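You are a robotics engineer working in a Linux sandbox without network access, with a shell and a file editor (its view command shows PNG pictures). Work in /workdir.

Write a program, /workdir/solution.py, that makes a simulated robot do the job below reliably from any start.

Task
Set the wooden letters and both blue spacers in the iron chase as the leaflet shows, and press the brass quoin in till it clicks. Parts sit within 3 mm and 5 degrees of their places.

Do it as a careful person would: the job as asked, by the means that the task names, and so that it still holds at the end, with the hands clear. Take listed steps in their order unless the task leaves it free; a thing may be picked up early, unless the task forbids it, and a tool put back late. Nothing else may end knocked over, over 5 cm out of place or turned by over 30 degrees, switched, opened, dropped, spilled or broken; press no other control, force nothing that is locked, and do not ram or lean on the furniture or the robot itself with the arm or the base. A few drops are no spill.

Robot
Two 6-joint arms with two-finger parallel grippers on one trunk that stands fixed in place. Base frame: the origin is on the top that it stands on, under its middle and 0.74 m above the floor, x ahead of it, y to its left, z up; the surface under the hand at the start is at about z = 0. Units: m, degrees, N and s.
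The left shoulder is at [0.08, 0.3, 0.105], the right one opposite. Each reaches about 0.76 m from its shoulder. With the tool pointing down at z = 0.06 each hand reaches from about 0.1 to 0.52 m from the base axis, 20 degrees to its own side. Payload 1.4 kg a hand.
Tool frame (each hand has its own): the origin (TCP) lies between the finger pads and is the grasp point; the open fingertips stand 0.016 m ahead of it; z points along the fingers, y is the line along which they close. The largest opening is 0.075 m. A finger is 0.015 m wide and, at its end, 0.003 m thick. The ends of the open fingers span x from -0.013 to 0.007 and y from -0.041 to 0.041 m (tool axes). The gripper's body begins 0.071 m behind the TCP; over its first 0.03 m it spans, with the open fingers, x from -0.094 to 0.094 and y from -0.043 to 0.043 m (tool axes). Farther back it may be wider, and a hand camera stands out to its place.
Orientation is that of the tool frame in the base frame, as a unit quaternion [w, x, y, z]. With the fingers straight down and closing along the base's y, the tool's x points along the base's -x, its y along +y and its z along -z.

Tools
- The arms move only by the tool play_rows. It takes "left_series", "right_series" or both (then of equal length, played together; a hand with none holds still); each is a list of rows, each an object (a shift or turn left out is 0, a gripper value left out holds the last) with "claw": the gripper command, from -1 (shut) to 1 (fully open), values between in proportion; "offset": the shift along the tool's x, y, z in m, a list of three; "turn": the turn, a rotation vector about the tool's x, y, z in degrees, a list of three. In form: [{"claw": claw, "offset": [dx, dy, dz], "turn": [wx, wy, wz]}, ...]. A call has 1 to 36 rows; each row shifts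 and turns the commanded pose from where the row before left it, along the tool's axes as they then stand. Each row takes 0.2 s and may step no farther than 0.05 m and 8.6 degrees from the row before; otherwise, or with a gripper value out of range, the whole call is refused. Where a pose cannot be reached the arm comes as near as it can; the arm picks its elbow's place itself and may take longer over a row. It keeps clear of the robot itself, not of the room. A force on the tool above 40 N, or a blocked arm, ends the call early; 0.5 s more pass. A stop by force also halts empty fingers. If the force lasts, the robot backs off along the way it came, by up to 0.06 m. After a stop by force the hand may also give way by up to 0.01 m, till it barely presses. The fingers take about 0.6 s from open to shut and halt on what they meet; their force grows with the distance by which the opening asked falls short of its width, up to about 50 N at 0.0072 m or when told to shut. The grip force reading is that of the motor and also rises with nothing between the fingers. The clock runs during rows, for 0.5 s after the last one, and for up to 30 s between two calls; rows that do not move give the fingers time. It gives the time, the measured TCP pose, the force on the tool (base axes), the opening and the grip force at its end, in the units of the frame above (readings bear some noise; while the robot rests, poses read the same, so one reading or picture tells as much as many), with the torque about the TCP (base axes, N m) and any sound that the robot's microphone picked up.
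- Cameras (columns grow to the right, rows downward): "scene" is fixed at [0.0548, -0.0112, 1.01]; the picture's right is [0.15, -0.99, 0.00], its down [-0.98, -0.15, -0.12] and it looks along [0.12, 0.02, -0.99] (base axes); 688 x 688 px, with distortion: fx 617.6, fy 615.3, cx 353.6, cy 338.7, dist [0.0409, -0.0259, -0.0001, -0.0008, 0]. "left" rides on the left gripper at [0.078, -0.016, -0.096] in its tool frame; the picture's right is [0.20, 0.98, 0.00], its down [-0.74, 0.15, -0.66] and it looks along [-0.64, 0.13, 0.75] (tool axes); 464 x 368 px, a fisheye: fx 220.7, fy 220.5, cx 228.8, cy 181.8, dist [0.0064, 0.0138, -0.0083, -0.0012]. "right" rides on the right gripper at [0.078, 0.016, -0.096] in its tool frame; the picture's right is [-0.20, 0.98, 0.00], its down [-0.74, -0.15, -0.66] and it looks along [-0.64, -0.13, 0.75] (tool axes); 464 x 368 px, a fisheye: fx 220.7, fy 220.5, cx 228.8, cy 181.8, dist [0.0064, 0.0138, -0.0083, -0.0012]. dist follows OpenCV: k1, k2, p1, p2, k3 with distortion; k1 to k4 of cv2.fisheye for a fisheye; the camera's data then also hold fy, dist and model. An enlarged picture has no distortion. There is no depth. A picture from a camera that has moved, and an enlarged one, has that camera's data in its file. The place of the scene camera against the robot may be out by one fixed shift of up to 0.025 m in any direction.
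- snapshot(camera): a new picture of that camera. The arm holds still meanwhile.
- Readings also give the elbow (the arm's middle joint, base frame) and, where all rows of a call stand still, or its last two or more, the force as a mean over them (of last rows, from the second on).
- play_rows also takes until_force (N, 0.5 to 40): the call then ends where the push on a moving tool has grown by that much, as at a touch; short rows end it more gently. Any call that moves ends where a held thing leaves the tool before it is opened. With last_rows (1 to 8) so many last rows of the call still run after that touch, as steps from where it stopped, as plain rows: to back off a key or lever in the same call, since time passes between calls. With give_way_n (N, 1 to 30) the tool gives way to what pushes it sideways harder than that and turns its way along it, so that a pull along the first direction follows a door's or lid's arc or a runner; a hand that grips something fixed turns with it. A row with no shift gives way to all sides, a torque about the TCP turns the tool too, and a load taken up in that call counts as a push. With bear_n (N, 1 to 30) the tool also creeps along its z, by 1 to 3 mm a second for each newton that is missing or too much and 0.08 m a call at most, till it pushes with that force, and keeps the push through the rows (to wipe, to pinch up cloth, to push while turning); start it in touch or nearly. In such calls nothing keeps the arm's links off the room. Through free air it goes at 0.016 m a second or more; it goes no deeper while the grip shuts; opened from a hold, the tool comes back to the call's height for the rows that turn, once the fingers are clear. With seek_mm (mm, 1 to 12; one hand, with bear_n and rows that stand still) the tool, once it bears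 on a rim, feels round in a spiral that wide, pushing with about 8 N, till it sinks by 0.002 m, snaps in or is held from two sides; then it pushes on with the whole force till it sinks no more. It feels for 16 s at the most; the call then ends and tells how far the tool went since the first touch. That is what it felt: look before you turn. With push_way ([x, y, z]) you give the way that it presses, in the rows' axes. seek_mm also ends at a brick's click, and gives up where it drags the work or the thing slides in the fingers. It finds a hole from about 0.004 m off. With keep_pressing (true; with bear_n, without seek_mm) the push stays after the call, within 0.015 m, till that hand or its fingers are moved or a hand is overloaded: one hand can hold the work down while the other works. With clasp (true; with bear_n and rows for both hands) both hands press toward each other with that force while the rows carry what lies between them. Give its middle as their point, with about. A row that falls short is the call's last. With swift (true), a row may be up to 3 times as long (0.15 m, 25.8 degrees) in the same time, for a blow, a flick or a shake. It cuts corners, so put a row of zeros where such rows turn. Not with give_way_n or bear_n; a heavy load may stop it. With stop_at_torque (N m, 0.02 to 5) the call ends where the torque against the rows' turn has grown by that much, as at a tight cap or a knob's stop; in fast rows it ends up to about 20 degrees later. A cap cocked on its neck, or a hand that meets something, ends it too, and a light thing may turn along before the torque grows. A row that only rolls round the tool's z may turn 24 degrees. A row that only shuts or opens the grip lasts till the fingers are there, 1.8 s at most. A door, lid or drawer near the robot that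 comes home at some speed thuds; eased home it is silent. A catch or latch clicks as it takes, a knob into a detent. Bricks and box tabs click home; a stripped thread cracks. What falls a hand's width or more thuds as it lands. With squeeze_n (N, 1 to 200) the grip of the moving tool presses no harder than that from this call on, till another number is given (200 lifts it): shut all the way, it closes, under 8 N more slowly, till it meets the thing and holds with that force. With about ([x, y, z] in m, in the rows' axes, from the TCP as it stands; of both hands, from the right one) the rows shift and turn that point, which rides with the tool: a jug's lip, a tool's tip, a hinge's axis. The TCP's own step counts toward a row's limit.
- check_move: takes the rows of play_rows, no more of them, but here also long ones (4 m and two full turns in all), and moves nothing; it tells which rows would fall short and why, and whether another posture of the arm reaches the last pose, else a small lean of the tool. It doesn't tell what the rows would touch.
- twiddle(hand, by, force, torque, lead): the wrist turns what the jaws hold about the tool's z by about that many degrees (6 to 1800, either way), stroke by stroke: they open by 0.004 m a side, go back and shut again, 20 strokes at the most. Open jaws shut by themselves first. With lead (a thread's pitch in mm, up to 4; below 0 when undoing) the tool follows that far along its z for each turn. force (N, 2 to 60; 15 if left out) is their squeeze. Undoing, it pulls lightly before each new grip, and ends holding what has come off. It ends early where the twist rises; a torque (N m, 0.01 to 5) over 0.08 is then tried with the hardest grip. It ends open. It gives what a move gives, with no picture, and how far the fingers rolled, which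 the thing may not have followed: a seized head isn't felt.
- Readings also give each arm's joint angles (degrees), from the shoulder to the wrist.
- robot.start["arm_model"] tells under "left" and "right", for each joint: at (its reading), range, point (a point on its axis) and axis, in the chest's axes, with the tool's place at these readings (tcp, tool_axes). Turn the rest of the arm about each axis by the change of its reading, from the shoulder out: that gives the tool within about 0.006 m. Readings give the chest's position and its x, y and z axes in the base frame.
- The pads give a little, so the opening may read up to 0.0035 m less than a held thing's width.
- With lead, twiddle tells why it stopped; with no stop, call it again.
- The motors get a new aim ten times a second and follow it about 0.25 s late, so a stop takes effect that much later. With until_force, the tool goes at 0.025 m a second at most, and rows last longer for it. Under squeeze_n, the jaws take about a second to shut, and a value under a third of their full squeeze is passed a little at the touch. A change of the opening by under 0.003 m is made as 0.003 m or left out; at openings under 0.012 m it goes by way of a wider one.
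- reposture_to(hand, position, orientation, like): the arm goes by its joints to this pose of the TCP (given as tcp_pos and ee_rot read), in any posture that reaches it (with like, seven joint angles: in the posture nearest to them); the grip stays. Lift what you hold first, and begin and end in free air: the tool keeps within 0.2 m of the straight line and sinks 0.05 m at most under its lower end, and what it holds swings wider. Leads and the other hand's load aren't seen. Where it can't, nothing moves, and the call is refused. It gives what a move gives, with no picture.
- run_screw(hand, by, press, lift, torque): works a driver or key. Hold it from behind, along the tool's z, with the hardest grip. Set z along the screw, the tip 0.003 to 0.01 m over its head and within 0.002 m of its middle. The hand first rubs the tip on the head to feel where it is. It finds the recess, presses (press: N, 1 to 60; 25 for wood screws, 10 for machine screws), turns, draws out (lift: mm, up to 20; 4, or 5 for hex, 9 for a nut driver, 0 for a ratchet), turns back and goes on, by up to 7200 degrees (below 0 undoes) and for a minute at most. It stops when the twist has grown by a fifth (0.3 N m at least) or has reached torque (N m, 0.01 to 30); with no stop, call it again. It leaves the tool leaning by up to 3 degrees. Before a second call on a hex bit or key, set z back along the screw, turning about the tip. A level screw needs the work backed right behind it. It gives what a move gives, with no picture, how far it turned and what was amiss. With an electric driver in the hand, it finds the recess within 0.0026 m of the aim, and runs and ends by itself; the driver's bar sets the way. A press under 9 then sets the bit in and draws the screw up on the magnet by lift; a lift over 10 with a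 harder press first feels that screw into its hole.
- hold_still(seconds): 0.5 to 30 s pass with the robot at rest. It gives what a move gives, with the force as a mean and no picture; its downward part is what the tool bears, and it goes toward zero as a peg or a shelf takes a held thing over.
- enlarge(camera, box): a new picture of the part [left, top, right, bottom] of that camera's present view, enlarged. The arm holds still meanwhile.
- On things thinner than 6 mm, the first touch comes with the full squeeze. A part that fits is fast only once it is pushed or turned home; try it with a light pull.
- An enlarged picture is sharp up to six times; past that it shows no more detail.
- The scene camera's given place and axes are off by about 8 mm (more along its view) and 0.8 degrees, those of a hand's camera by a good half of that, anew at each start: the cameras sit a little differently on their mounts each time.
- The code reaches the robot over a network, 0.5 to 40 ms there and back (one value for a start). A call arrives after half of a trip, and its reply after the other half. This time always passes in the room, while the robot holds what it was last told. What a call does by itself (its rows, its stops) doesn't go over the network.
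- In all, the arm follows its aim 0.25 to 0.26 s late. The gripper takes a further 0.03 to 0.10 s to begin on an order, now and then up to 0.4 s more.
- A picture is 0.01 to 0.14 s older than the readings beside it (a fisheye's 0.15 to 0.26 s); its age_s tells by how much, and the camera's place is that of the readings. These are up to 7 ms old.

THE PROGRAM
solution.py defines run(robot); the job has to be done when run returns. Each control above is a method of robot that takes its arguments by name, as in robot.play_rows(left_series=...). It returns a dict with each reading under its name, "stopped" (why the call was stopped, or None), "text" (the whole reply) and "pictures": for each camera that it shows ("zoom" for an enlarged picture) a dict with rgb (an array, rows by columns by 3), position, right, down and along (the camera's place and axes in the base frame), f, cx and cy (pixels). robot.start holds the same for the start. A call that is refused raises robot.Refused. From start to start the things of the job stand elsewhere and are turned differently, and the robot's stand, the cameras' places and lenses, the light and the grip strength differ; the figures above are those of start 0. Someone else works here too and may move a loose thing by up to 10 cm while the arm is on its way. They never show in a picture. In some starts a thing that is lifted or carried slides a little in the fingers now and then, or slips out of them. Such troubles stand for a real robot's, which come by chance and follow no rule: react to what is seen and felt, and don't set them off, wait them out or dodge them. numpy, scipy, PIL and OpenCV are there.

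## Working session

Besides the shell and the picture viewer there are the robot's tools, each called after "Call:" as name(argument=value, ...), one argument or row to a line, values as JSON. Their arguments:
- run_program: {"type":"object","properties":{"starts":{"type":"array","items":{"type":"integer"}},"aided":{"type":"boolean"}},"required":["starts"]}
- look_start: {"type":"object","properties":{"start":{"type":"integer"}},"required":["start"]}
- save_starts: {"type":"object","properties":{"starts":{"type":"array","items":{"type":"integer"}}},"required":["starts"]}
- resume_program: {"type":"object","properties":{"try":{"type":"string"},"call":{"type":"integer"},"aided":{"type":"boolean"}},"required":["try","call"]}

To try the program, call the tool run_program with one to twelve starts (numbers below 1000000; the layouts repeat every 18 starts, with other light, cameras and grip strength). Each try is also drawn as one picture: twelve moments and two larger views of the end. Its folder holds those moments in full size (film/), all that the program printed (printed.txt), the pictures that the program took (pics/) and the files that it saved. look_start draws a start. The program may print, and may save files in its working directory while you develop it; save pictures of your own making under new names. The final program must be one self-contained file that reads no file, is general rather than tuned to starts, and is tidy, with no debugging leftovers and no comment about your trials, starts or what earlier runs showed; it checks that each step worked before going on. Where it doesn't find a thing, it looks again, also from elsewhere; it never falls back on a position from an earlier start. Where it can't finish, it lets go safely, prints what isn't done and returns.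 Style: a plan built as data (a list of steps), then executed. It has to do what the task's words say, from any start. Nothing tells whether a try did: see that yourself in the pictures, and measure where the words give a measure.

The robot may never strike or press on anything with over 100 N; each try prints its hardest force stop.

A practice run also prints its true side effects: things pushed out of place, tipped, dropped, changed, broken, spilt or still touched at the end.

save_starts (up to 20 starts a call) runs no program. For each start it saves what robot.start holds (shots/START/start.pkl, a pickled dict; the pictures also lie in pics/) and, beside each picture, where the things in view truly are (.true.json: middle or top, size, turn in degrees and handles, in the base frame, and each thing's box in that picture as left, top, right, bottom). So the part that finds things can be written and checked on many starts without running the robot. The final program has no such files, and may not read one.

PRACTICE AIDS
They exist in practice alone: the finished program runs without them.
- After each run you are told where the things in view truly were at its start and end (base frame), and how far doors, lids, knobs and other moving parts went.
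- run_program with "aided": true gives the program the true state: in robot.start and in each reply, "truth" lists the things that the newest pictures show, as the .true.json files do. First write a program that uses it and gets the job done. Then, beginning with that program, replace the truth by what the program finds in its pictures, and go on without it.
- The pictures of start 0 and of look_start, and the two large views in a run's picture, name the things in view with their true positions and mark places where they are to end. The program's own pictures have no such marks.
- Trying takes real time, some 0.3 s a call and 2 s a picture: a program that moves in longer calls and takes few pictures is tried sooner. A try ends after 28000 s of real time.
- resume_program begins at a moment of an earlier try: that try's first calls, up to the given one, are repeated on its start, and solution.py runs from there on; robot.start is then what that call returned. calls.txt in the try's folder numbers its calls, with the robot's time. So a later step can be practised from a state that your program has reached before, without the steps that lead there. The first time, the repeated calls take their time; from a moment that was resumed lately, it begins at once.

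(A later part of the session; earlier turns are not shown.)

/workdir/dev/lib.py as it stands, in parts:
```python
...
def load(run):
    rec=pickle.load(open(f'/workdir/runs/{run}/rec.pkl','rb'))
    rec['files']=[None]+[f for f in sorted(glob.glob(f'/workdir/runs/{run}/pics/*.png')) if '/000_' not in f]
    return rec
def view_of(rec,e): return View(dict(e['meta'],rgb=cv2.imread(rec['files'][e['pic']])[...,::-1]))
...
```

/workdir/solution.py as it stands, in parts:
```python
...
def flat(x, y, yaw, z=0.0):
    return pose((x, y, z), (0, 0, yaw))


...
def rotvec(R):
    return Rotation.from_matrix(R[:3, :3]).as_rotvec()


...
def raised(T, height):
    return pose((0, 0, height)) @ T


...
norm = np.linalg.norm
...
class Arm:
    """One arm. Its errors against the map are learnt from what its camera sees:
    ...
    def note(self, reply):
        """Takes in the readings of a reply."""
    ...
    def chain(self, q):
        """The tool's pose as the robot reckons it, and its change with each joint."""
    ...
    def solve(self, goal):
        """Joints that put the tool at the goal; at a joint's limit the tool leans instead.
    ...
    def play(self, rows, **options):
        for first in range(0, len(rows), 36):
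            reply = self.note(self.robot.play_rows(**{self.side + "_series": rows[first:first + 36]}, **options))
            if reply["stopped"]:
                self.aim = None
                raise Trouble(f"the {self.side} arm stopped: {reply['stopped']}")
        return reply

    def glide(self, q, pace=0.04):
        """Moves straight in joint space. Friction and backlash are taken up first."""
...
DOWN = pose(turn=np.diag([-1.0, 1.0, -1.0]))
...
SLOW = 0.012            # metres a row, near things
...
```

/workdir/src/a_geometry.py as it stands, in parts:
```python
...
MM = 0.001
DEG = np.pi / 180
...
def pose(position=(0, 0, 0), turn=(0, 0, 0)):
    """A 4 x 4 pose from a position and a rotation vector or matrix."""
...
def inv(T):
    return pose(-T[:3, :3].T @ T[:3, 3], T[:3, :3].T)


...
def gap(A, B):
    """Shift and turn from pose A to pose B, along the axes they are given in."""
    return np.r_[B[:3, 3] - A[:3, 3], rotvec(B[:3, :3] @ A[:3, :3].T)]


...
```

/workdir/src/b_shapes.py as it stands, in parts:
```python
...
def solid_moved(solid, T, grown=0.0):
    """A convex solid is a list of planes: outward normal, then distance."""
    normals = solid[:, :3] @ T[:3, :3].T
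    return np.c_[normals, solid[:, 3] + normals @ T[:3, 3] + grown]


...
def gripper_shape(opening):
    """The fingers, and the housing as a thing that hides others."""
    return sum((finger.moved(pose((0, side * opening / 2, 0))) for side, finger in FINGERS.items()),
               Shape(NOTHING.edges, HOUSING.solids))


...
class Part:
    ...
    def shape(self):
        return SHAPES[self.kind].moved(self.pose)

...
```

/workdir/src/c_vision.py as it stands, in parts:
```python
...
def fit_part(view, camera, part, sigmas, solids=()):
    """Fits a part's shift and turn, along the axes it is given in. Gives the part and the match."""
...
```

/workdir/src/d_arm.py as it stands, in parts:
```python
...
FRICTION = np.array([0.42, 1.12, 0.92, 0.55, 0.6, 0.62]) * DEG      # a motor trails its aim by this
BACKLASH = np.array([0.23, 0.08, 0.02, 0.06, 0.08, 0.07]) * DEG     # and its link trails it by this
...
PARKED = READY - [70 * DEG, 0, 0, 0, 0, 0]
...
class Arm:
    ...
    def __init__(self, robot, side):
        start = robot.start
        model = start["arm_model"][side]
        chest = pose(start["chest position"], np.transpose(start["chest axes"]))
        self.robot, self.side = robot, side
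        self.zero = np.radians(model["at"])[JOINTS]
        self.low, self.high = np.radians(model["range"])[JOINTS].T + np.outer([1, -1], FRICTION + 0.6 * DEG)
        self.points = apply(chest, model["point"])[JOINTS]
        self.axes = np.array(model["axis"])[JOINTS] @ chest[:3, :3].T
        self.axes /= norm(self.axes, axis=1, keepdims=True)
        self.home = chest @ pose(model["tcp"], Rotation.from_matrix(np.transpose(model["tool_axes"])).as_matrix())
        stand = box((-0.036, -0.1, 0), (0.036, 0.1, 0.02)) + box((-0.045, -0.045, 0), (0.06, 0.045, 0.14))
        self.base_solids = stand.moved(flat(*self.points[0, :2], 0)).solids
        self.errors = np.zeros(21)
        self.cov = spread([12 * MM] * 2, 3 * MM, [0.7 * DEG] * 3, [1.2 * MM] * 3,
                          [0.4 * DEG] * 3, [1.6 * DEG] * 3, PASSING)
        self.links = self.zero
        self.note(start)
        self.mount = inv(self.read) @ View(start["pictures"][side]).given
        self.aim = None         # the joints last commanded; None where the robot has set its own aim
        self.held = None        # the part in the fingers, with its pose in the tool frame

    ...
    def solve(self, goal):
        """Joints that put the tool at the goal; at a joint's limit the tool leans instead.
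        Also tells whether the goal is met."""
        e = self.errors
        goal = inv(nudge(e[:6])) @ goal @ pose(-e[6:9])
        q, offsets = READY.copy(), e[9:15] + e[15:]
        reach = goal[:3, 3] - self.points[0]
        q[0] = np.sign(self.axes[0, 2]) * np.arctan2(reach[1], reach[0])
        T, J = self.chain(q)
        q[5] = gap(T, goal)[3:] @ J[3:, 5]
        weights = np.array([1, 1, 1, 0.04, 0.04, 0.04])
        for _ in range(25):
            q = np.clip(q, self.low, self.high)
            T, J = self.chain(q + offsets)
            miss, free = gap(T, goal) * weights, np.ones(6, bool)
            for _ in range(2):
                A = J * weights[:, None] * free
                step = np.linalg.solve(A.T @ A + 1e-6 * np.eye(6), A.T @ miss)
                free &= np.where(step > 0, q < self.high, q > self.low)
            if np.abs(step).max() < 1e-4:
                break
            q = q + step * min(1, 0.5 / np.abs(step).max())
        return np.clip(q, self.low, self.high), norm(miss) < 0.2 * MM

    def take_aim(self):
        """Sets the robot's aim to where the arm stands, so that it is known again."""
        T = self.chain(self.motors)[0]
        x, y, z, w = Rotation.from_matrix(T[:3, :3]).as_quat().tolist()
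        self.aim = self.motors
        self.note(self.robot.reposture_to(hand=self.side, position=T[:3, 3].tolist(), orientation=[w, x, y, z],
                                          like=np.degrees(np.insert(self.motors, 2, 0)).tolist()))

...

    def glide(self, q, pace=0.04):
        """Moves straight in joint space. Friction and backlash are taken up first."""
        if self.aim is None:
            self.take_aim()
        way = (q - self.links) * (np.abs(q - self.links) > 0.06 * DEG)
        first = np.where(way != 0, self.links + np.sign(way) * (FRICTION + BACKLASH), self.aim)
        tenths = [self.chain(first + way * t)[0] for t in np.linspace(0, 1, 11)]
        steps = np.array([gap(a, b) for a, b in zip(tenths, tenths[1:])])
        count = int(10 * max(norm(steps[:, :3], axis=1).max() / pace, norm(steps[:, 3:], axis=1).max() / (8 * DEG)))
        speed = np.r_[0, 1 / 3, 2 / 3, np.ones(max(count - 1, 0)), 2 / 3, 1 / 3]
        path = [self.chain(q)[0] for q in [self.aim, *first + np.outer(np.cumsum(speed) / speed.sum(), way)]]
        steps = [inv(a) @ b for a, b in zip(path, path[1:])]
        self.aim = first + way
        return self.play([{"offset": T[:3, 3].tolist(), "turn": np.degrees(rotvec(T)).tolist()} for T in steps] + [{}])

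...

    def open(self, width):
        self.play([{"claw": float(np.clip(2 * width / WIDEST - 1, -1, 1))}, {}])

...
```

View /workdir/pics/a.png

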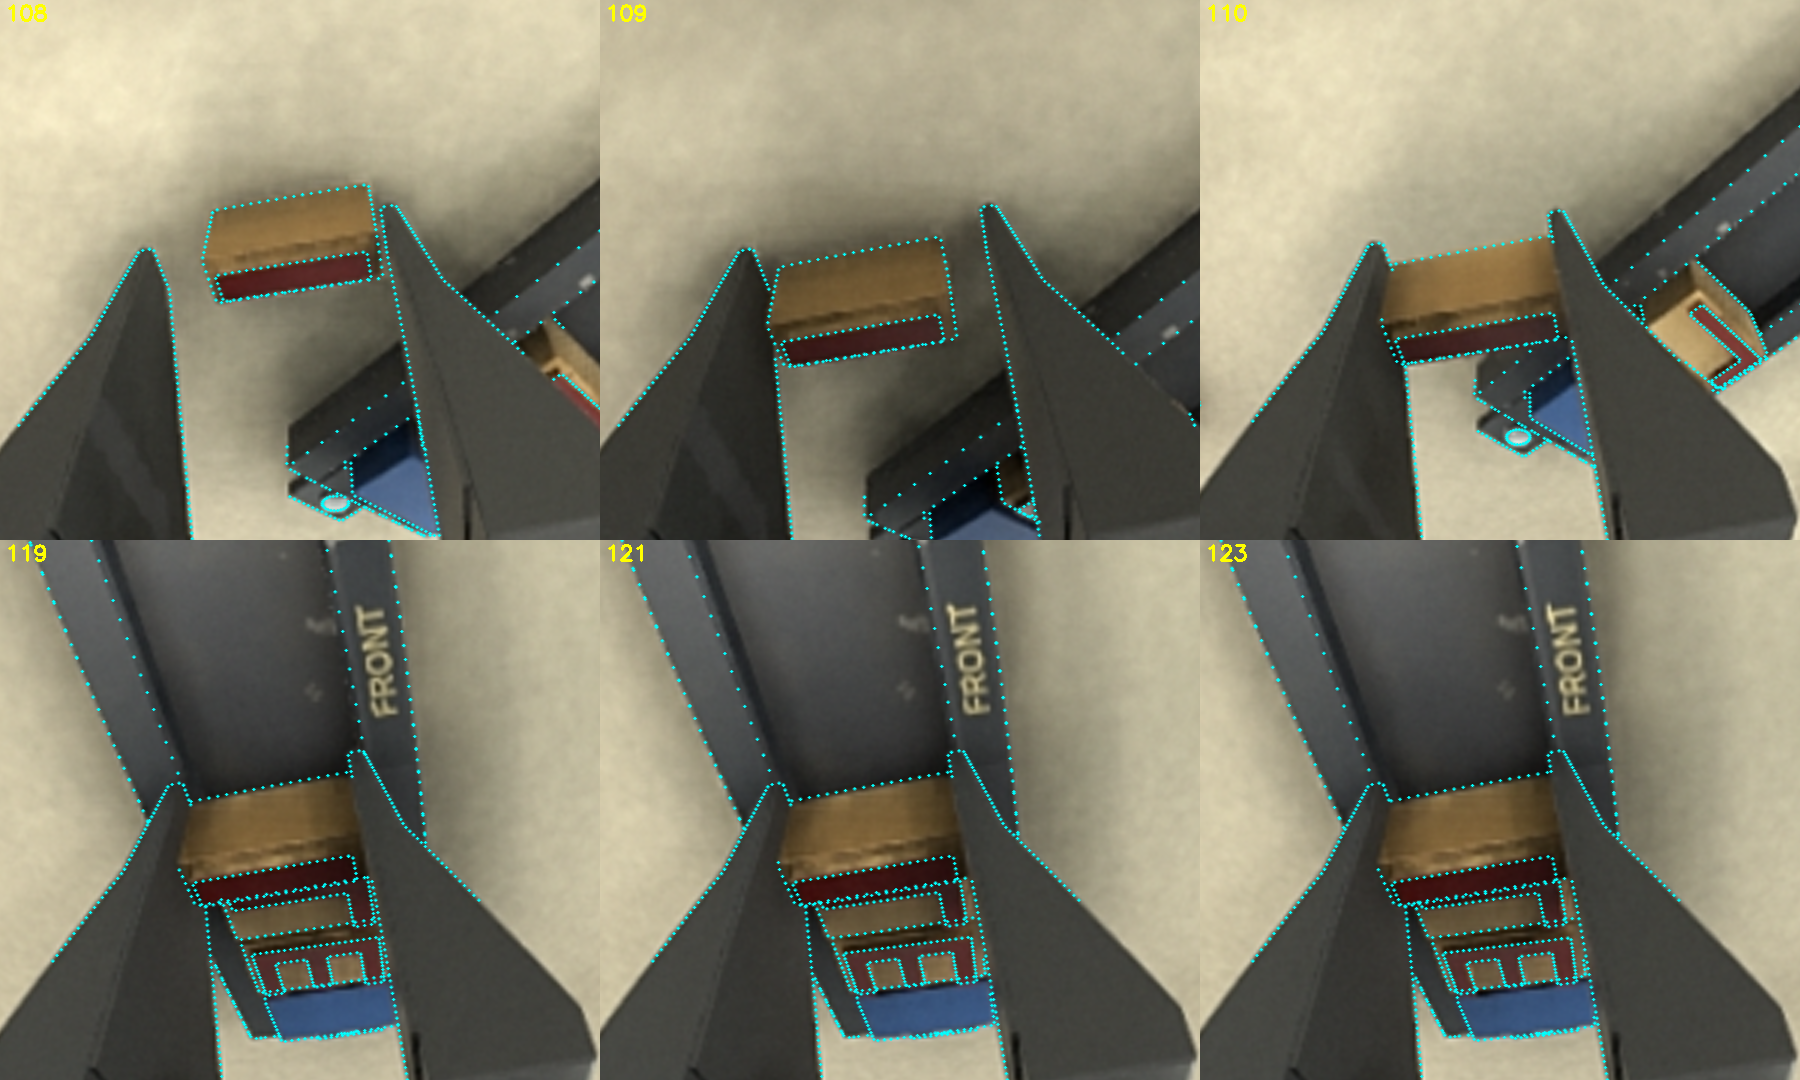

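```bash
cd /workdir && cat > dev/t17.py <<'EOF'
exec(open('dev/lib.py').read())
cases=[]
for run_ in ('012_start0','012_start3'):
    r=load(run_);first=None;k=0
    for e in r['looks']:
        if not e['held']:first=None;continue
        if first is None:first=Part(*e['held']);k=0
        k+=1
        if k<=4 and e['pic']<200:cases.append((r,e,first,k))
for BLEED in map(float,sys.argv[1:]):
    res={}
    for r,e,first,k in cases:
        v=view_of(r,e)
        T=first.pose.copy()
        solids=[solid_moved(s,np.eye(4),0.5*MM) for s in gripper_shape(e['opening']).solids]+[solid_moved(s,inv(e['tool'])) for t in e['things'] for s in Part(*t).shape.solids]
        p=fit_part(v,e['mount'],first,np.array([2*MM,0.3*MM,2*MM,0.3*DEG,4*DEG,0.3*DEG]),solids)
        d=np.r_[(p.middle-first.middle)*1000,gap(first.pose,p.pose)[3:]/DEG,p.match]
        res.setdefault((k>1,first.kind if first.kind in('spacer','quoin','I') else 'letter'),[]).append(d)
    print('BLEED',BLEED)
    for key in sorted(res):print(key,len(res[key]),np.mean(res[key],0),np.std(res[key],0))
EOF
python3 dev/t17.py 0 0.3 0.6
```

```text
BLEED 0.0
(False, 'I') 3 [-1.22 -0.1   0.01 -0.02  0.47  0.01  0.83] [0.76 0.05 0.67 0.02 1.79 0.02 0.07]
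(False, 'letter') 14 [-0.31 -0.12  0.41  0.02  2.4  -0.03  0.79] [0.54 0.12 0.99 0.05 0.81 0.04 0.08]
(False, 'quoin') 1 [-0.07 -0.12 -0.59  0.01 -1.98 -0.03  0.69] [0. 0. 0. 0. 0. 0. 0.]
(False, 'spacer') 3 [-1.55 -0.02  1.71  0.02 -7.06 -0.01  0.95] [0.43 0.04 0.42 0.02 0.28 0.04 0.03]
(True, 'I') 9 [ 0.35 -0.05 -1.51 -0.01  5.27 -0.01  0.87] [0.56 0.06 0.73 0.04 0.54 0.03 0.05]
(True, 'letter') 40 [ 1.03 -0.07 -1.01  0.    2.69 -0.03  0.82] [1.02 0.11 0.71 0.04 1.39 0.05 0.08]
(True, 'quoin') 3 [ 0.83 -0.05 -0.21 -0.01  4.1   0.    0.92] [0.24 0.03 0.18 0.   0.67 0.01 0.03]
(True, 'spacer') 9 [ 0.3  -0.03 -1.04  0.03  0.09 -0.02  0.94] [0.5  0.06 0.86 0.05 1.22 0.07 0.04]
BLEED 0.3
(False, 'I') 3 [-1.58 -0.11  0.41 -0.02  1.75  0.01  0.93] [0.94 0.04 0.34 0.01 0.61 0.02 0.04]
(False, 'letter') 14 [-0.16 -0.14  0.17  0.01  1.98 -0.04  0.82] [0.53 0.12 1.03 0.05 0.81 0.04 0.09]
(False, 'quoin') 1 [-0.12 -0.15 -0.4   0.   -1.62 -0.02  0.69] [0. 0. 0. 0. 0. 0. 0.]
(False, 'spacer') 3 [-1.37 -0.04  1.37  0.02 -6.31 -0.02  0.96] [0.35 0.04 0.33 0.02 0.7  0.04 0.03]
(True, 'I') 9 [ 0.44 -0.05 -1.75 -0.01  4.42 -0.    0.87] [0.51 0.05 0.76 0.03 0.39 0.03 0.06]
(True, 'letter') 40 [ 0.97 -0.09 -1.03 -0.    2.19 -0.03  0.85] [1.03 0.09 0.69 0.04 1.39 0.04 0.08]
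(True, 'quoin') 3 [ 0.87 -0.07 -0.35 -0.02  3.78  0.    0.92] [0.27 0.03 0.22 0.01 0.62 0.01 0.02]
(True, 'spacer') 9 [ 0.22 -0.04 -0.99  0.03  0.01 -0.02  0.96] [0.47 0.05 0.81 0.05 1.16 0.07 0.03]
BLEED 0.6
(False, 'I') 3 [-1.01 -0.11 -0.43 -0.02  1.29  0.01  0.9 ] [0.89 0.06 0.29 0.02 0.59 0.03 0.04]
(False, 'letter') 14 [ 0.02 -0.16 -0.13  0.01  1.52 -0.04  0.84] [0.54 0.12 1.03 0.05 0.83 0.04 0.09]
(False, 'quoin') 1 [-0.7  -0.2   0.71  0.01 -0.35 -0.02  0.82] [0. 0. 0. 0. 0. 0. 0.]
(False, 'spacer') 3 [-1.19 -0.06  1.    0.03 -5.21 -0.02  0.95] [0.34 0.05 0.35 0.03 0.94 0.05 0.04]
(True, 'I') 9 [ 0.41 -0.05 -1.84 -0.02  3.47  0.    0.85] [0.46 0.04 0.79 0.04 0.56 0.04 0.07]
(True, 'letter') 40 [ 0.93 -0.11 -1.06 -0.    1.72 -0.03  0.87] [1.02 0.09 0.66 0.04 1.42 0.04 0.07]
(True, 'quoin') 3 [ 0.79 -0.08 -0.36 -0.01  3.32 -0.    0.92] [0.25 0.04 0.16 0.01 0.71 0.   0.02]
(True, 'spacer') 9 [ 0.13 -0.05 -0.94  0.03  0.02 -0.02  0.96] [0.46 0.05 0.78 0.05 1.09 0.07 0.04]
```

```bash
cd /workdir && cat > dev/z_exp.py <<'EOF'

np.set_printoptions(precision=2,suppress=True,linewidth=200)
def run(robot):
    arm=Arm(robot,'right')
    def rep(q,tag):
        T=arm.chain(q)[0];m0=arm.motors;arm.aim=q
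        x, y, z, w = Rotation.from_matrix(T[:3, :3]).as_quat().tolist()
        r=arm.note(robot.reposture_to(hand='right', position=T[:3, 3].tolist(), orientation=[w, x, y, z],like=np.degrees(np.insert(q, 2, 0)).tolist()))
        print(f"{tag} t {r['time_s']:6.1f} dmot {(arm.motors-m0)[1:4]/DEG} lag {(arm.aim-arm.motors)[1:4]/DEG}")
    def raw(qs,tag):
        path=[arm.chain(q)[0] for q in [arm.aim,*qs]]
        steps=[inv(a)@b for a,b in zip(path,path[1:])]; arm.aim=qs[-1]; m0=arm.motors
        r=arm.play([{"offset":T[:3,3].tolist(),"turn":np.degrees(rotvec(T)).tolist()} for T in steps])
        print(f"{tag} t {r['time_s']:6.1f} dmot {(arm.motors-m0)[1:4]/DEG} lag {(arm.aim-arm.motors)[1:4]/DEG}")
    hi=arm.solve(flat(0.3,0.08,0,0.1)@DOWN)[0]
    arm.glide(hi);rep(arm.motors,'zero')
    for j in 1,2:
        for sgn in 1,-1:
            for k in range(10): rep(arm.aim+np.eye(6)[j]*0.45*DEG*sgn,f'rep J{j+1} {sgn}')
    rep(arm.motors,'zero')
    for k in range(6): raw([arm.aim+np.eye(6)[5]*0.01*DEG]*2,'tiny')
    for k in range(6): raw([arm.aim+np.eye(6)[5]*1*DEG]*2,'J6')
    for k in range(6): raw([arm.aim+np.eye(6)[0]*0.3*DEG]*2,'J1')
EOF
cat src/[a-y]_*.py dev/z_exp.py > solution.py
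```

```text
(no output)
```

Call:
run_program(
  starts=[3],
  aided=true,
)

```text
start 3: the program ran to its end; ended at 51 s after 62 calls; force stops 0; side effects: none; picture: runs/014_start3/film.png
truly, at the start (base frame, m): blue spacer middle [0.374, -0.016, 0.01], turned -39.0 degrees; letter e block middle [0.335, -0.129, 0.012], turned 128.0 degrees; letter l block middle [0.189, 0.058, 0.012], turned -175.0 degrees; letter i block middle [0.295, -0.221, 0.012], turned 140.0 degrees; letter g block middle [0.423, 0.251, 0.012], turned 158.0 degrees; letter a block middle [0.391, 0.113, 0.012], turned 110.0 degrees; letter r block middle [0.202, -0.234, 0.012], turned 135.0 degrees; letter f block middle [0.332, 0.175, 0.012], turned -27.0 degrees; blue spacer middle [0.332, -0.295, 0.01], turned 170.0 degrees; spring quoin middle [0.206, -0.104, 0.01], turned 74.0 degrees; paper fence middle [0.427, 0.36, 0.008], turned -90.0 degrees; thumb nut middle [0.342, 0.355, 0.008], turned -90.0 degrees; bearing block middle [0.348, 0.42, 0.018], turned -88.0 degrees; bearing cap middle [0.442, 0.42, 0.008], turned -93.0 degrees; thumb nut middle [0.257, 0.355, 0.008], turned -90.0 degrees; bearing block middle [0.256, 0.42, 0.018], turned -92.0 degrees
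truly, at the end (base frame, m): blue spacer middle [0.374, -0.016, 0.01], turned -39.0 degrees; letter e block middle [0.335, -0.129, 0.012], turned 128.0 degrees; letter l block middle [0.189, 0.058, 0.012], turned -175.0 degrees; letter i block middle [0.295, -0.221, 0.012], turned 140.0 degrees; letter g block middle [0.423, 0.251, 0.012], turned 158.0 degrees; letter a block middle [0.391, 0.113, 0.012], turned 110.0 degrees; letter r block middle [0.202, -0.234, 0.012], turned 135.0 degrees; letter f block middle [0.332, 0.175, 0.012], turned -27.0 degrees; blue spacer middle [0.332, -0.295, 0.01], turned 170.0 degrees; spring quoin middle [0.206, -0.104, 0.01], turned 74.0 degrees; paper fence middle [0.427, 0.36, 0.008], turned -90.0 degrees; thumb nut middle [0.342, 0.355, 0.008], turned -90.0 degrees; bearing block middle [0.348, 0.42, 0.018], turned -88.0 degrees; bearing cap middle [0.442, 0.42, 0.008], turned -93.0 degrees; thumb nut middle [0.257, 0.355, 0.008], turned -90.0 degrees; bearing block middle [0.256, 0.42, 0.018], turned -92.0 degrees
ag [-1.3 -0.1  0.1]
rep J2 -1 t   17.3 dmot [ 0.  -0.2  0. ] lag [-1.75  0.1   0.1 ]
rep J2 -1 t   18.1 dmot [-0.3 -0.1 -0.1] lag [-1.9  0.2  0.2]
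rep J2 -1 t   18.8 dmot [0.  0.  0.1] lag [-2.35  0.2   0.1 ]
rep J2 -1 t   19.5 dmot [-1.5 -0.2  0. ] lag [-1.3  0.4  0.1]
rep J3 1 t   20.2 dmot [-0.3  1.7 -0.1] lag [-1.   -0.85  0.2 ]
rep J3 1 t   21.0 dmot [0.  0.2 0. ] lag [-1.  -0.6  0.2]
rep J3 1 t   21.7 dmot [ 0.   0.2 -0.1] lag [-1.   -0.35  0.3 ]
rep J3 1 t   22.4 dmot [0.  0.1 0.1] lag [-1.  -0.   0.2]
rep J3 1 t   23.1 dmot [0.  0.3 0. ] lag [-1.    0.15  0.2 ]
rep J3 1 t   23.9 dmot [0.  0.3 0.1] lag [-1.   0.3  0.1]
rep J3 1 t   24.6 dmot [ 0.   0.7 -0.1] lag [-1.    0.05  0.2 ]
rep J3 1 t   25.3 dmot [0.1 0.4 0.1] lag [-1.1  0.1  0.1]
rep J3 1 t   26.0 dmot [0.  0.4 0. ] lag [-1.1   0.15  0.1 ]
rep J3 1 t   26.8 dmot [0.  0.9 0. ] lag [-1.1 -0.3  0.1]
rep J3 -1 t   27.5 dmot [-0.1 -0.2  0.1] lag [-1.   -0.55  0.  ]
rep J3 -1 t   28.2 dmot [ 0.  -0.2 -0.1] lag [-1.  -0.8  0.1]
rep J3 -1 t   28.9 dmot [ 0.  -0.5  0. ] lag [-1.   -0.75  0.1 ]
rep J3 -1 t   29.7 dmot [-0.1 -0.9  0. ] lag [-0.9 -0.3  0.1]
rep J3 -1 t   30.4 dmot [ 0.  -0.2  0. ] lag [-0.9  -0.55  0.1 ]
rep J3 -1 t   31.1 dmot [ 0.  -0.1 -0.1] lag [-0.9 -0.9  0.2]
rep J3 -1 t   31.9 dmot [ 0.  -1.2  0.1] lag [-0.9  -0.15  0.1 ]
rep J3 -1 t   32.6 dmot [ 0.  -0.1 -0.1] lag [-0.9 -0.5  0.2]
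rep J3 -1 t   33.3 dmot [-0.1  0.1  0. ] lag [-0.8  -1.05  0.2 ]
rep J3 -1 t   34.0 dmot [-0.1 -1.5  0. ] lag [-0.7  0.   0.2]
zero t   34.8 dmot [0.1 0.  0. ] lag [-0.1  0.   0. ]
tiny t   35.7 dmot [0.  0.1 0. ] lag [-0.1 -0.1  0. ]
tiny t   36.6 dmot [0. 0. 0.] lag [-0.1 -0.1  0. ]
tiny t   37.5 dmot [0. 0. 0.] lag [-0.1 -0.1  0. ]
tiny t   38.4 dmot [0. 0. 0.] lag [-0.1 -0.1  0. ]
tiny t   39.3 dmot [0. 0. 0.] lag [-0.1 -0.1  0. ]
tiny t   40.2 dmot [ 0.  -0.1  0. ] lag [-0.1  0.   0. ]
J6 t   41.2 dmot [0.  0.1 0. ] lag [-0.1 -0.1  0. ]
J6 t   42.1 dmot [ 0.  -0.1  0. ] lag [-0.1  0.   0. ]
J6 t   43.0 dmot [0. 0. 0.] lag [-0.1  0.   0. ]
J6 t   44.0 dmot [0. 0. 0.] lag [-0.1  0.   0. ]
J6 t   44.9 dmot [0. 0. 0.] lag [-0.1  0.   0. ]
J6 t   45.9 dmot [0. 0. 0.] lag [-0.1  0.   0. ]
J1 t   46.8 dmot [ 0.   0.1 -0.1] lag [-0.1 -0.1  0.1]
J1 t   47.7 dmot [ 0.  -0.1  0.1] lag [-0.1  0.   0. ]
J1 t   48.6 dmot [0. 0. 0.] lag [-0.1  0.   0. ]
J1 t   49.6 dmot [0. 0. 0.] lag [-0.1  0.   0. ]
J1 t   50.5 dmot [ 0.  -0.1  0. ] lag [-0.1  0.1  0. ]
J1 t   51.5 dmot [ 0.1 -0.1  0. ] lag [-0.2  0.2  0. ]
```

```bash
cd /workdir && sed 's/  */ /g' runs/014_start3/printed.txt | head -30
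```

```text
zero t 5.0 dmot [ 0. -0.1 -0.2] lag [0. 0.1 0.2]
rep J2 1 t 5.8 dmot [0. 0.3 0. ] lag [ 0.45 -0.2 0.2 ]
rep J2 1 t 6.5 dmot [ 0. -0.1 0. ] lag [ 0.9 -0.1 0.2]
rep J2 1 t 7.2 dmot [0.2 0.3 0. ] lag [ 1.15 -0.4 0.2 ]
rep J2 1 t 7.9 dmot [0. 0.1 0. ] lag [ 1.6 -0.5 0.2]
rep J2 1 t 8.7 dmot [ 0.6 0.1 -0.1] lag [ 1.45 -0.6 0.3 ]
rep J2 1 t 9.4 dmot [ 0.2 0.2 -0.1] lag [ 1.7 -0.8 0.4]
rep J2 1 t 10.1 dmot [ 1.1 -0.1 0. ] lag [ 1.05 -0.7 0.4 ]
rep J2 1 t 10.8 dmot [0.2 0. 0. ] lag [ 1.3 -0.7 0.4]
rep J2 1 t 11.6 dmot [ 0.2 -0.1 0. ] lag [ 1.55 -0.6 0.4 ]
rep J2 1 t 12.3 dmot [0.6 0.5 0. ] lag [ 1.4 -1.1 0.4]
rep J2 -1 t 13.0 dmot [ 0.2 -0.4 0. ] lag [ 0.75 -0.7 0.4 ]
rep J2 -1 t 13.7 dmot [-0.1 0. 0.1] lag [ 0.4 -0.7 0.3]
rep J2 -1 t 14.4 dmot [ 0.1 -0.3 0. ] lag [-0.15 -0.4 0.3 ]
rep J2 -1 t 15.2 dmot [-0.1 0.1 0.1] lag [-0.5 -0.5 0.2]
rep J2 -1 t 15.9 dmot [ 0. -0.2 -0.1] lag [-0.95 -0.3 0.3 ]
rep J2 -1 t 16.6 dmot [-0.1 -0.2 0.2] lag [-1.3 -0.1 0.1]
rep J2 -1 t 17.3 dmot [ 0. -0.2 0. ] lag [-1.75 0.1 0.1 ]
rep J2 -1 t 18.1 dmot [-0.3 -0.1 -0.1] lag [-1.9 0.2 0.2]
rep J2 -1 t 18.8 dmot [0. 0. 0.1] lag [-2.35 0.2 0.1 ]
rep J2 -1 t 19.5 dmot [-1.5 -0.2 0. ] lag [-1.3 0.4 0.1]
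rep J3 1 t 20.2 dmot [-0.3 1.7 -0.1] lag [-1. -0.85 0.2 ]
rep J3 1 t 21.0 dmot [0. 0.2 0. ] lag [-1. -0.6 0.2]
rep J3 1 t 21.7 dmot [ 0. 0.2 -0.1] lag [-1. -0.35 0.3 ]
rep J3 1 t 22.4 dmot [0. 0.1 0.1] lag [-1. -0. 0.2]
rep J3 1 t 23.1 dmot [0. 0.3 0. ] lag [-1. 0.15 0.2 ]
rep J3 1 t 23.9 dmot [0. 0.3 0.1] lag [-1. 0.3 0.1]
rep J3 1 t 24.6 dmot [ 0. 0.7 -0.1] lag [-1. 0.05 0.2 ]
rep J3 1 t 25.3 dmot [0.1 0.4 0.1] lag [-1.1 0.1 0.1]
rep J3 1 t 26.0 dmot [0. 0.4 0. ] lag [-1.1 0.15 0.1 ]
```

```bash
cd /workdir && python3 - <<'EOF'
def sub(f,a,b,n=1):
    s=open(f).read(); assert s.count(a)>=1,(f,a); open(f,'w').write(s.replace(a,b) if n==0 else s.replace(a,b,n))
f='src/d_arm.py'
s=open(f).read()
a=s.index('    def glide(');b=s.index('    def open(')
s=s[:a]+'''    def glide(self, q, pace=0.04, touching=False):
        """Moves straight in joint space. Friction and backlash are taken up first, and joints
        that stay are eased. In free air, each move shows anew how far the motors trail."""
        if self.aim is None:
            self.take_aim()
        way, before = q - self.links, self.motors
        sign = np.sign(way).astype(int)
        which = (sign > 0).astype(int), np.arange(6)
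        load = np.r_[1, max(norm(self.chain(q)[0][:2, 3] - self.points[0, :2]) / 0.28, 0.8), 1, 1, 1, 1]
        first = np.where(sign, self.links + sign * (self.trail[which] * load + BACKLASH), before)
        tenths = [self.chain(first + way * t)[0] for t in np.linspace(0, 1, 11)]
        steps = np.array([gap(a, b) for a, b in zip(tenths, tenths[1:])])
        count = 10 * max(norm(steps[:, :3], axis=1).max() / pace, norm(steps[:, 3:], axis=1).max() / (8 * DEG))
        speed = np.r_[0, 1] if count < 0.4 else np.r_[0, 1 / 3, 2 / 3, np.ones(max(int(count) - 1, 0)), 2 / 3, 1 / 3]
        path = [self.chain(q)[0] for q in [self.aim, *first + np.outer(np.cumsum(speed) / speed.sum(), way)]]
        steps = [inv(a) @ b for a, b in zip(path, path[1:])]
        self.aim = first + way
        rows = [{"offset": T[:3, 3].tolist(), "turn": np.degrees(rotvec(T)).tolist()} for T in steps]
        reply = self.play(rows + [{}] * 3)
        if not touching:
            seen = np.clip(sign * (self.aim - self.motors) / load, 0.2 * FRICTION, 2 * FRICTION) - self.trail[which]
            slid = sign * (self.motors - before) > 0.15 * DEG
            self.trail[which] += np.where(slid, 0.5 * seen, np.maximum(seen, 0))
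        return reply

    def go(self, goal, pace=0.04, touching=False):
        """A joint that starts to move scatters, so one with little to do rests if others can make up for it."""
        way = self.solve(goal)[0] - self.links
        J = self.chain(self.links + way)[1] * WEIGHTS[:, None]
        options = []
        for moving in product((False, True), repeat=6):
            if (moving | (np.abs(way) < 1.5 * DEG)).all():
                rest = J @ (way * np.logical_not(moving))
                more = np.linalg.lstsq(J * moving, rest)[0]
                options.append((norm(np.r_[rest - J @ more, norm(J, axis=0) * SCATTER * moving]), (way + more) * moving))
        way = min(options, key=lambda option: option[0])[1]
        return self.glide(self.links + way, pace, touching)

'''+s[b:]
s=s.replace('''        weights = np.array([1, 1, 1, 0.04, 0.04, 0.04])\n''','').replace('* weights','* WEIGHTS')
s=s.replace('''READY = ''','''SCATTER = np.array([0.1, 0.2, 0.25, 0.2, 0.12, 0.12]) * DEG         # how far off a joint comes to rest
WEIGHTS = np.array([1, 1, 1, 0.04, 0.04, 0.04])                     # weighs turns against shifts
READY = ''',1)
s=s.replace('''        self.links = self.zero\n''','''        self.trail = np.array([FRICTION, FRICTION])     # going backwards and forwards
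        self.links = self.zero\n''')
open(f,'w').write(s)
EOF
cat > dev/z_exp.py <<'EOF'

import pickle
np.set_printoptions(precision=1,suppress=True,linewidth=200)
U6=np.r_[[1000]*3,[1/DEG]*3]
def run(robot):
    rng=np.random.default_rng(1);out=[]
    for side,s in ('right',-1),('left',1):
        arm=Arm(robot,side)
        for k in range(14):
            r=rng.uniform(0.22,0.47);a=-s*rng.uniform(20,60)*DEG
            T=flat(0.08+r*np.cos(a),s*0.3+r*np.sin(a),rng.choice([-90,0,90])*DEG+a*0.5,0.075)@DOWN
            if not arm.solve(raised(T,0.045))[1]:continue
            arm.go(raised(T,0.045));ms=[]
            for h in 16,0,0,0,0,0:
                G=raised(T,h*MM);arm.go(G,SLOW);ms.append(gap(G,arm.tool)*U6)
            out.append((side,r,ms,arm.trail/DEG))
        arm.glide(READY);arm.glide(PARKED)
    pickle.dump(out,open('o.pkl','wb'))
EOF
cat src/[a-y]_*.py dev/z_exp.py > solution.py
cat > dev/t18.py <<'EOF'
exec(open('dev/lib.py').read())
np.set_printoptions(precision=1)
A=[]
for f in sorted(glob.glob(f'runs/{sys.argv[1]}_*/o.pkl')):
    o=pickle.load(open(f,'rb'));A+=o
    for side,r,ms,t in o:
        if len(sys.argv)>2:print(side[0],round(r,2),' | '.join(f'{norm(m[:2]):.1f} {m[2]:4.1f} {norm(m[3:]):.1f}' for m in ms))
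    print(o[-1][3].round(2).tolist())
for lo,hi in (0,0.33),(0.33,0.41),(0.41,1):
    M=np.array([a[2] for a in A if lo<a[1]<=hi]);print(lo,len(M),'rms xy',np.sqrt((M[...,:2]**2).sum(2).mean(0)),'z',np.sqrt((M[...,2]**2).mean(0)),'rot',np.sqrt((M[...,3:]**2).sum(2).mean(0)))
EOF
```

```text
(no output)
```

Call:
run_program(
  starts=[0,3],
  aided=true,
)

```text
start 0: the program ran to its end; ended at 250 s after 125 calls; force stops 0; side effects: none; picture: runs/015_start0/film.png
truly, at the start (base frame, m): blue spacer middle [0.284, 0.251, 0.01], turned 19.0 degrees; letter e block middle [0.191, 0.077, 0.012], turned 171.0 degrees; letter l block middle [0.418, -0.203, 0.012], turned -24.0 degrees; letter i block middle [0.352, 0.095, 0.012], turned 142.0 degrees; letter g block middle [0.395, 0.251, 0.012], turned -27.0 degrees; letter a block middle [0.395, -0.008, 0.012], turned 11.0 degrees; letter r block middle [0.081, -0.152, 0.012], turned 77.0 degrees; letter f block middle [0.137, 0.092, 0.012], turned -81.0 degrees; blue spacer middle [0.39, -0.265, 0.01], turned 73.0 degrees; spring quoin middle [0.379, -0.104, 0.01], turned -112.0 degrees; paper fence middle [0.427, 0.36, 0.008], turned -90.0 degrees; thumb nut middle [0.342, 0.355, 0.008], turned -90.0 degrees; bearing block middle [0.348, 0.42, 0.018], turned -88.0 degrees; bearing cap middle [0.442, 0.42, 0.008], turned -93.0 degrees; thumb nut middle [0.257, 0.355, 0.008], turned -90.0 degrees; bearing block middle [0.256, 0.42, 0.018], turned -92.0 degrees
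truly, at the end (base frame, m): blue spacer middle [0.284, 0.251, 0.01], turned 19.0 degrees; letter e block middle [0.191, 0.077, 0.012], turned 171.0 degrees; letter l block middle [0.418, -0.203, 0.012], turned -24.0 degrees; letter i block middle [0.352, 0.095, 0.012], turned 142.0 degrees; letter g block middle [0.395, 0.251, 0.012], turned -27.0 degrees; letter a block middle [0.395, -0.008, 0.012], turned 11.0 degrees; letter r block middle [0.081, -0.152, 0.012], turned 77.0 degrees; letter f block middle [0.137, 0.092, 0.012], turned -81.0 degrees; blue spacer middle [0.39, -0.265, 0.01], turned 73.0 degrees; spring quoin middle [0.379, -0.104, 0.01], turned -112.0 degrees; bearing block middle [0.256, 0.48, 0.018], turned -92.0 degrees; bearing block middle [0.256, 0.42, 0.018], turned -92.0 degrees; bearing block middle [0.348, 0.48, 0.018], turned -88.0 degrees; thumb nut middle [0.257, 0.355, 0.008], turned -90.0 degrees; bearing block middle [0.348, 0.42, 0.018], turned -88.0 degrees; thumb nut middle [0.342, 0.355, 0.008], turned -90.0 degrees

start 3: the program ran to its end; ended at 250 s after 125 calls; force stops 0; side effects: none; picture: runs/015_start3/film.png
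truly, at the start (base frame, m): blue spacer middle [0.374, -0.016, 0.01], turned -39.0 degrees; letter e block middle [0.335, -0.129, 0.012], turned 128.0 degrees; letter l block middle [0.189, 0.058, 0.012], turned -175.0 degrees; letter i block middle [0.295, -0.221, 0.012], turned 140.0 degrees; letter g block middle [0.423, 0.251, 0.012], turned 158.0 degrees; letter a block middle [0.391, 0.113, 0.012], turned 110.0 degrees; letter r block middle [0.202, -0.234, 0.012], turned 135.0 degrees; letter f block middle [0.332, 0.175, 0.012], turned -27.0 degrees; blue spacer middle [0.332, -0.295, 0.01], turned 170.0 degrees; spring quoin middle [0.206, -0.104, 0.01], turned 74.0 degrees; paper fence middle [0.427, 0.36, 0.008], turned -90.0 degrees; thumb nut middle [0.342, 0.355, 0.008], turned -90.0 degrees; bearing block middle [0.348, 0.42, 0.018], turned -88.0 degrees; bearing cap middle [0.442, 0.42, 0.008], turned -93.0 degrees; thumb nut middle [0.257, 0.355, 0.008], turned -90.0 degrees; bearing block middle [0.256, 0.42, 0.018], turned -92.0 degrees
truly, at the end (base frame, m): blue spacer middle [0.374, -0.016, 0.01], turned -39.0 degrees; letter e block middle [0.335, -0.129, 0.012], turned 128.0 degrees; letter l block middle [0.189, 0.058, 0.012], turned -175.0 degrees; letter i block middle [0.295, -0.221, 0.012], turned 140.0 degrees; letter g block middle [0.423, 0.251, 0.012], turned 158.0 degrees; letter a block middle [0.391, 0.113, 0.012], turned 110.0 degrees; letter r block middle [0.202, -0.234, 0.012], turned 135.0 degrees; letter f block middle [0.332, 0.175, 0.012], turned -27.0 degrees; blue spacer middle [0.332, -0.295, 0.01], turned 170.0 degrees; spring quoin middle [0.254, -0.137, 0.01], turned 73.0 degrees; bearing block middle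 [0.256, 0.48, 0.018], turned -92.0 degrees; bearing block middle [0.256, 0.42, 0.018], turned -92.0 degrees; bearing block middle [0.348, 0.48, 0.018], turned -88.0 degrees; bearing block middle [0.348, 0.42, 0.018], turned -88.0 degrees; thumb nut middle [0.257, 0.355, 0.008], turned -90.0 degrees; thumb nut middle [0.342, 0.355, 0.008], turned -90.0 degrees
```

```bash
cd /workdir && python3 dev/t18.py 015 v
```

```text
r 0.35 0.7  0.7 0.7 | 0.7 -0.1 1.3 | 0.8 -0.0 1.4 | 0.8 -0.4 1.5 | 0.6 -0.1 1.5 | 1.3 -0.9 1.3
r 0.33 0.4  1.0 0.4 | 0.4 -1.0 0.9 | 0.5 -0.3 1.0 | 0.5 -0.3 1.0 | 0.4 -0.3 1.1 | 0.5 -0.3 1.0
r 0.36 1.3  0.3 0.8 | 0.2 -1.3 1.2 | 0.3 -1.1 1.2 | 0.3 -1.0 1.2 | 4.6  3.0 0.4 | 1.3  0.2 0.9
r 0.42 0.7 -2.1 0.4 | 0.3  0.8 0.4 | 0.3  0.8 0.4 | 0.3  0.8 0.4 | 0.3  0.8 0.4 | 0.3  0.8 0.4
r 0.33 0.6  0.0 1.3 | 0.3  0.3 1.0 | 0.5  0.5 0.9 | 0.5  0.5 0.9 | 0.5  0.5 0.9 | 0.5  0.5 0.9
r 0.27 0.5  0.1 0.7 | 0.2  0.9 1.1 | 0.5 -1.1 0.7 | 0.2 -0.7 0.8 | 0.5 -0.9 0.7 | 0.5 -0.9 0.7
r 0.26 0.4  0.0 1.1 | 1.1 -1.3 0.2 | 0.4  0.3 0.7 | 0.4  0.3 0.7 | 0.4  0.3 0.7 | 0.4  0.3 0.7
r 0.35 1.1  0.1 0.8 | 1.1 -0.1 0.8 | 0.4 -0.1 0.6 | 0.3 -0.1 0.6 | 0.3 -0.1 0.6 | 0.3 -0.1 0.6
l 0.33 0.7  1.2 0.5 | 0.8 -1.6 0.6 | 0.7 -0.8 0.4 | 0.7 -0.8 0.4 | 0.7 -0.8 0.4 | 0.7 -0.8 0.4
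l 0.38 0.8 -0.1 0.5 | 1.0 -1.9 0.7 | 0.2  3.1 0.5 | 0.5  1.9 0.5 | 0.7 -3.2 1.2 | 0.2 -0.1 0.9
l 0.29 1.5  0.6 0.6 | 0.4  0.7 0.4 | 0.2  0.7 0.8 | 0.3  0.7 0.5 | 0.3  0.7 0.5 | 0.3  0.7 0.5
l 0.35 0.8 -1.3 0.5 | 1.2 -0.9 0.6 | 0.7 -0.2 1.1 | 0.7 -0.2 1.1 | 0.7 -0.2 1.1 | 0.7 -0.2 1.1
l 0.26 0.6 -0.1 1.1 | 0.8 -1.1 0.5 | 1.0 -0.1 0.8 | 0.5 -0.4 1.0 | 0.8 -0.4 0.4 | 0.6 -0.3 0.6
l 0.39 0.2  0.8 0.2 | 0.8  1.2 0.6 | 0.3  1.1 1.2 | 0.8  0.9 1.0 | 0.4  1.2 0.9 | 0.3  1.1 0.9
l 0.24 1.0  0.3 1.1 | 0.4 -0.1 0.2 | 0.4 -0.1 0.2 | 0.3 -0.1 0.3 | 0.3 -0.1 0.3 | 0.3 -0.1 0.3
l 0.29 0.9 -0.5 0.3 | 0.5  0.8 1.2 | 0.3  0.8 1.3 | 0.4  0.8 1.2 | 0.4  0.8 1.2 | 0.4  0.8 1.2
l 0.29 0.6  0.9 0.1 | 1.1 -1.3 0.4 | 0.5 -0.4 1.6 | 0.6 -0.4 1.5 | 0.9 -0.1 1.7 | 0.6 -0.4 1.4
[[0.29, 0.98, 1.07, 0.55, 0.71, 0.55], [0.4, 0.94, 0.71, 0.45, 0.49, 0.46]]
r 0.35 0.6  0.4 0.3 | 0.3 -1.2 1.0 | 0.9 -1.1 1.2 | 0.5 -1.0 1.0 | 0.4 -0.8 1.1 | 0.4 -0.8 1.1
r 0.33 1.1  0.2 0.7 | 0.5 -0.0 1.4 | 1.6  0.1 1.9 | 0.4  0.3 1.6 | 2.2 -0.6 1.1 | 0.7  1.0 1.4
r 0.36 0.2 -2.8 0.8 | 1.6 -2.1 1.3 | 0.8 -0.5 0.9 | 1.1 -0.7 1.0 | 2.3 -1.3 0.3 | 2.2 -0.5 1.2
r 0.42 0.7  0.4 1.4 | 0.9  1.1 0.2 | 0.8  0.3 0.8 | 0.5  0.2 0.9 | 0.4  0.2 0.8 | 0.4  0.2 0.8
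r 0.33 1.6 -0.1 0.2 | 1.6  1.0 0.6 | 0.7 -1.0 0.3 | 0.7 -1.0 0.3 | 0.7 -1.0 0.3 | 0.7 -1.0 0.3
r 0.27 0.3 -0.5 0.2 | 0.2  0.8 0.8 | 0.2  1.0 0.9 | 0.4 -0.8 0.4 | 0.4 -0.8 0.7 | 0.3 -0.8 0.4
r 0.26 0.2 -0.1 0.8 | 0.2 -1.0 0.3 | 0.5  2.0 0.9 | 0.0  0.3 0.5 | 0.0  0.3 0.5 | 0.0  0.3 0.5
r 0.35 0.4  0.2 0.7 | 0.7  1.2 0.5 | 0.3  1.2 0.7 | 0.3  1.2 0.7 | 0.4  1.2 0.6 | 0.3  1.2 0.8
l 0.33 0.6  0.2 0.7 | 1.0  0.3 0.5 | 1.6 -0.1 0.4 | 0.5  0.2 0.3 | 0.5  0.2 0.3 | 0.5  0.2 0.3
l 0.38 0.7  0.2 1.2 | 0.6 -1.0 1.1 | 0.3 -1.0 1.1 | 0.3 -1.0 1.1 | 0.3 -1.0 1.1 | 0.3 -1.0 1.1
l 0.29 0.9 -0.2 0.2 | 0.3  1.0 0.9 | 0.3 -0.2 0.6 | 0.3 -0.2 0.6 | 0.3 -0.2 0.6 | 0.3 -0.2 0.6
l 0.35 0.8 -1.1 0.4 | 0.7 -0.7 0.3 | 0.2 -0.5 0.7 | 0.2 -0.3 0.6 | 0.2 -0.3 0.5 | 0.2 -0.3 0.5
l 0.26 0.4  0.9 0.9 | 0.3  0.2 0.3 | 0.5  0.5 0.4 | 0.2  0.5 0.6 | 0.4  0.5 0.4 | 0.4  0.5 0.4
l 0.39 0.9 -0.4 0.6 | 0.7  2.6 0.8 | 0.5 -1.2 0.8 | 0.5  0.1 0.7 | 0.2 -0.1 0.6 | 0.2 -0.1 0.6
l 0.24 0.3  0.1 0.9 | 0.6 -2.1 0.5 | 0.4  0.9 0.9 | 0.5  0.3 0.8 | 0.4  0.3 0.8 | 0.4  0.3 0.8
l 0.29 0.4  0.2 0.9 | 0.8  1.5 1.4 | 0.3 -2.0 0.8 | 0.4 -0.8 1.3 | 0.3 -0.8 1.2 | 0.3 -0.8 1.2
l 0.29 0.3  0.5 0.8 | 0.4  0.4 0.4 | 0.8  0.4 0.6 | 0.7  0.4 0.5 | 0.9  0.7 0.6 | 0.6  0.4 0.5
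[[0.31, 1.0, 0.78, 0.96, 0.78, 0.39], [0.44, 0.7, 1.21, 0.39, 0.6, 0.6]]
0 16 rms xy [0.7 0.6 0.6 0.4 0.7 0.4] z [0.5 1.  0.9 0.5 0.6 0.6] rot [0.7 0.8 1.  0.9 0.8 0.8]
0.33 16 rms xy [0.8 0.9 0.7 0.6 1.4 0.8] z [0.9 1.3 1.1 0.9 1.3 0.7] rot [0.7 0.9 0.9 0.9 0.8 0.9]
0.41 2 rms xy [0.7 0.6 0.6 0.4 0.3 0.3] z [1.5 0.9 0.6 0.6 0.6 0.6] rot [1.  0.4 0.6 0.7 0.7 0.7]
```

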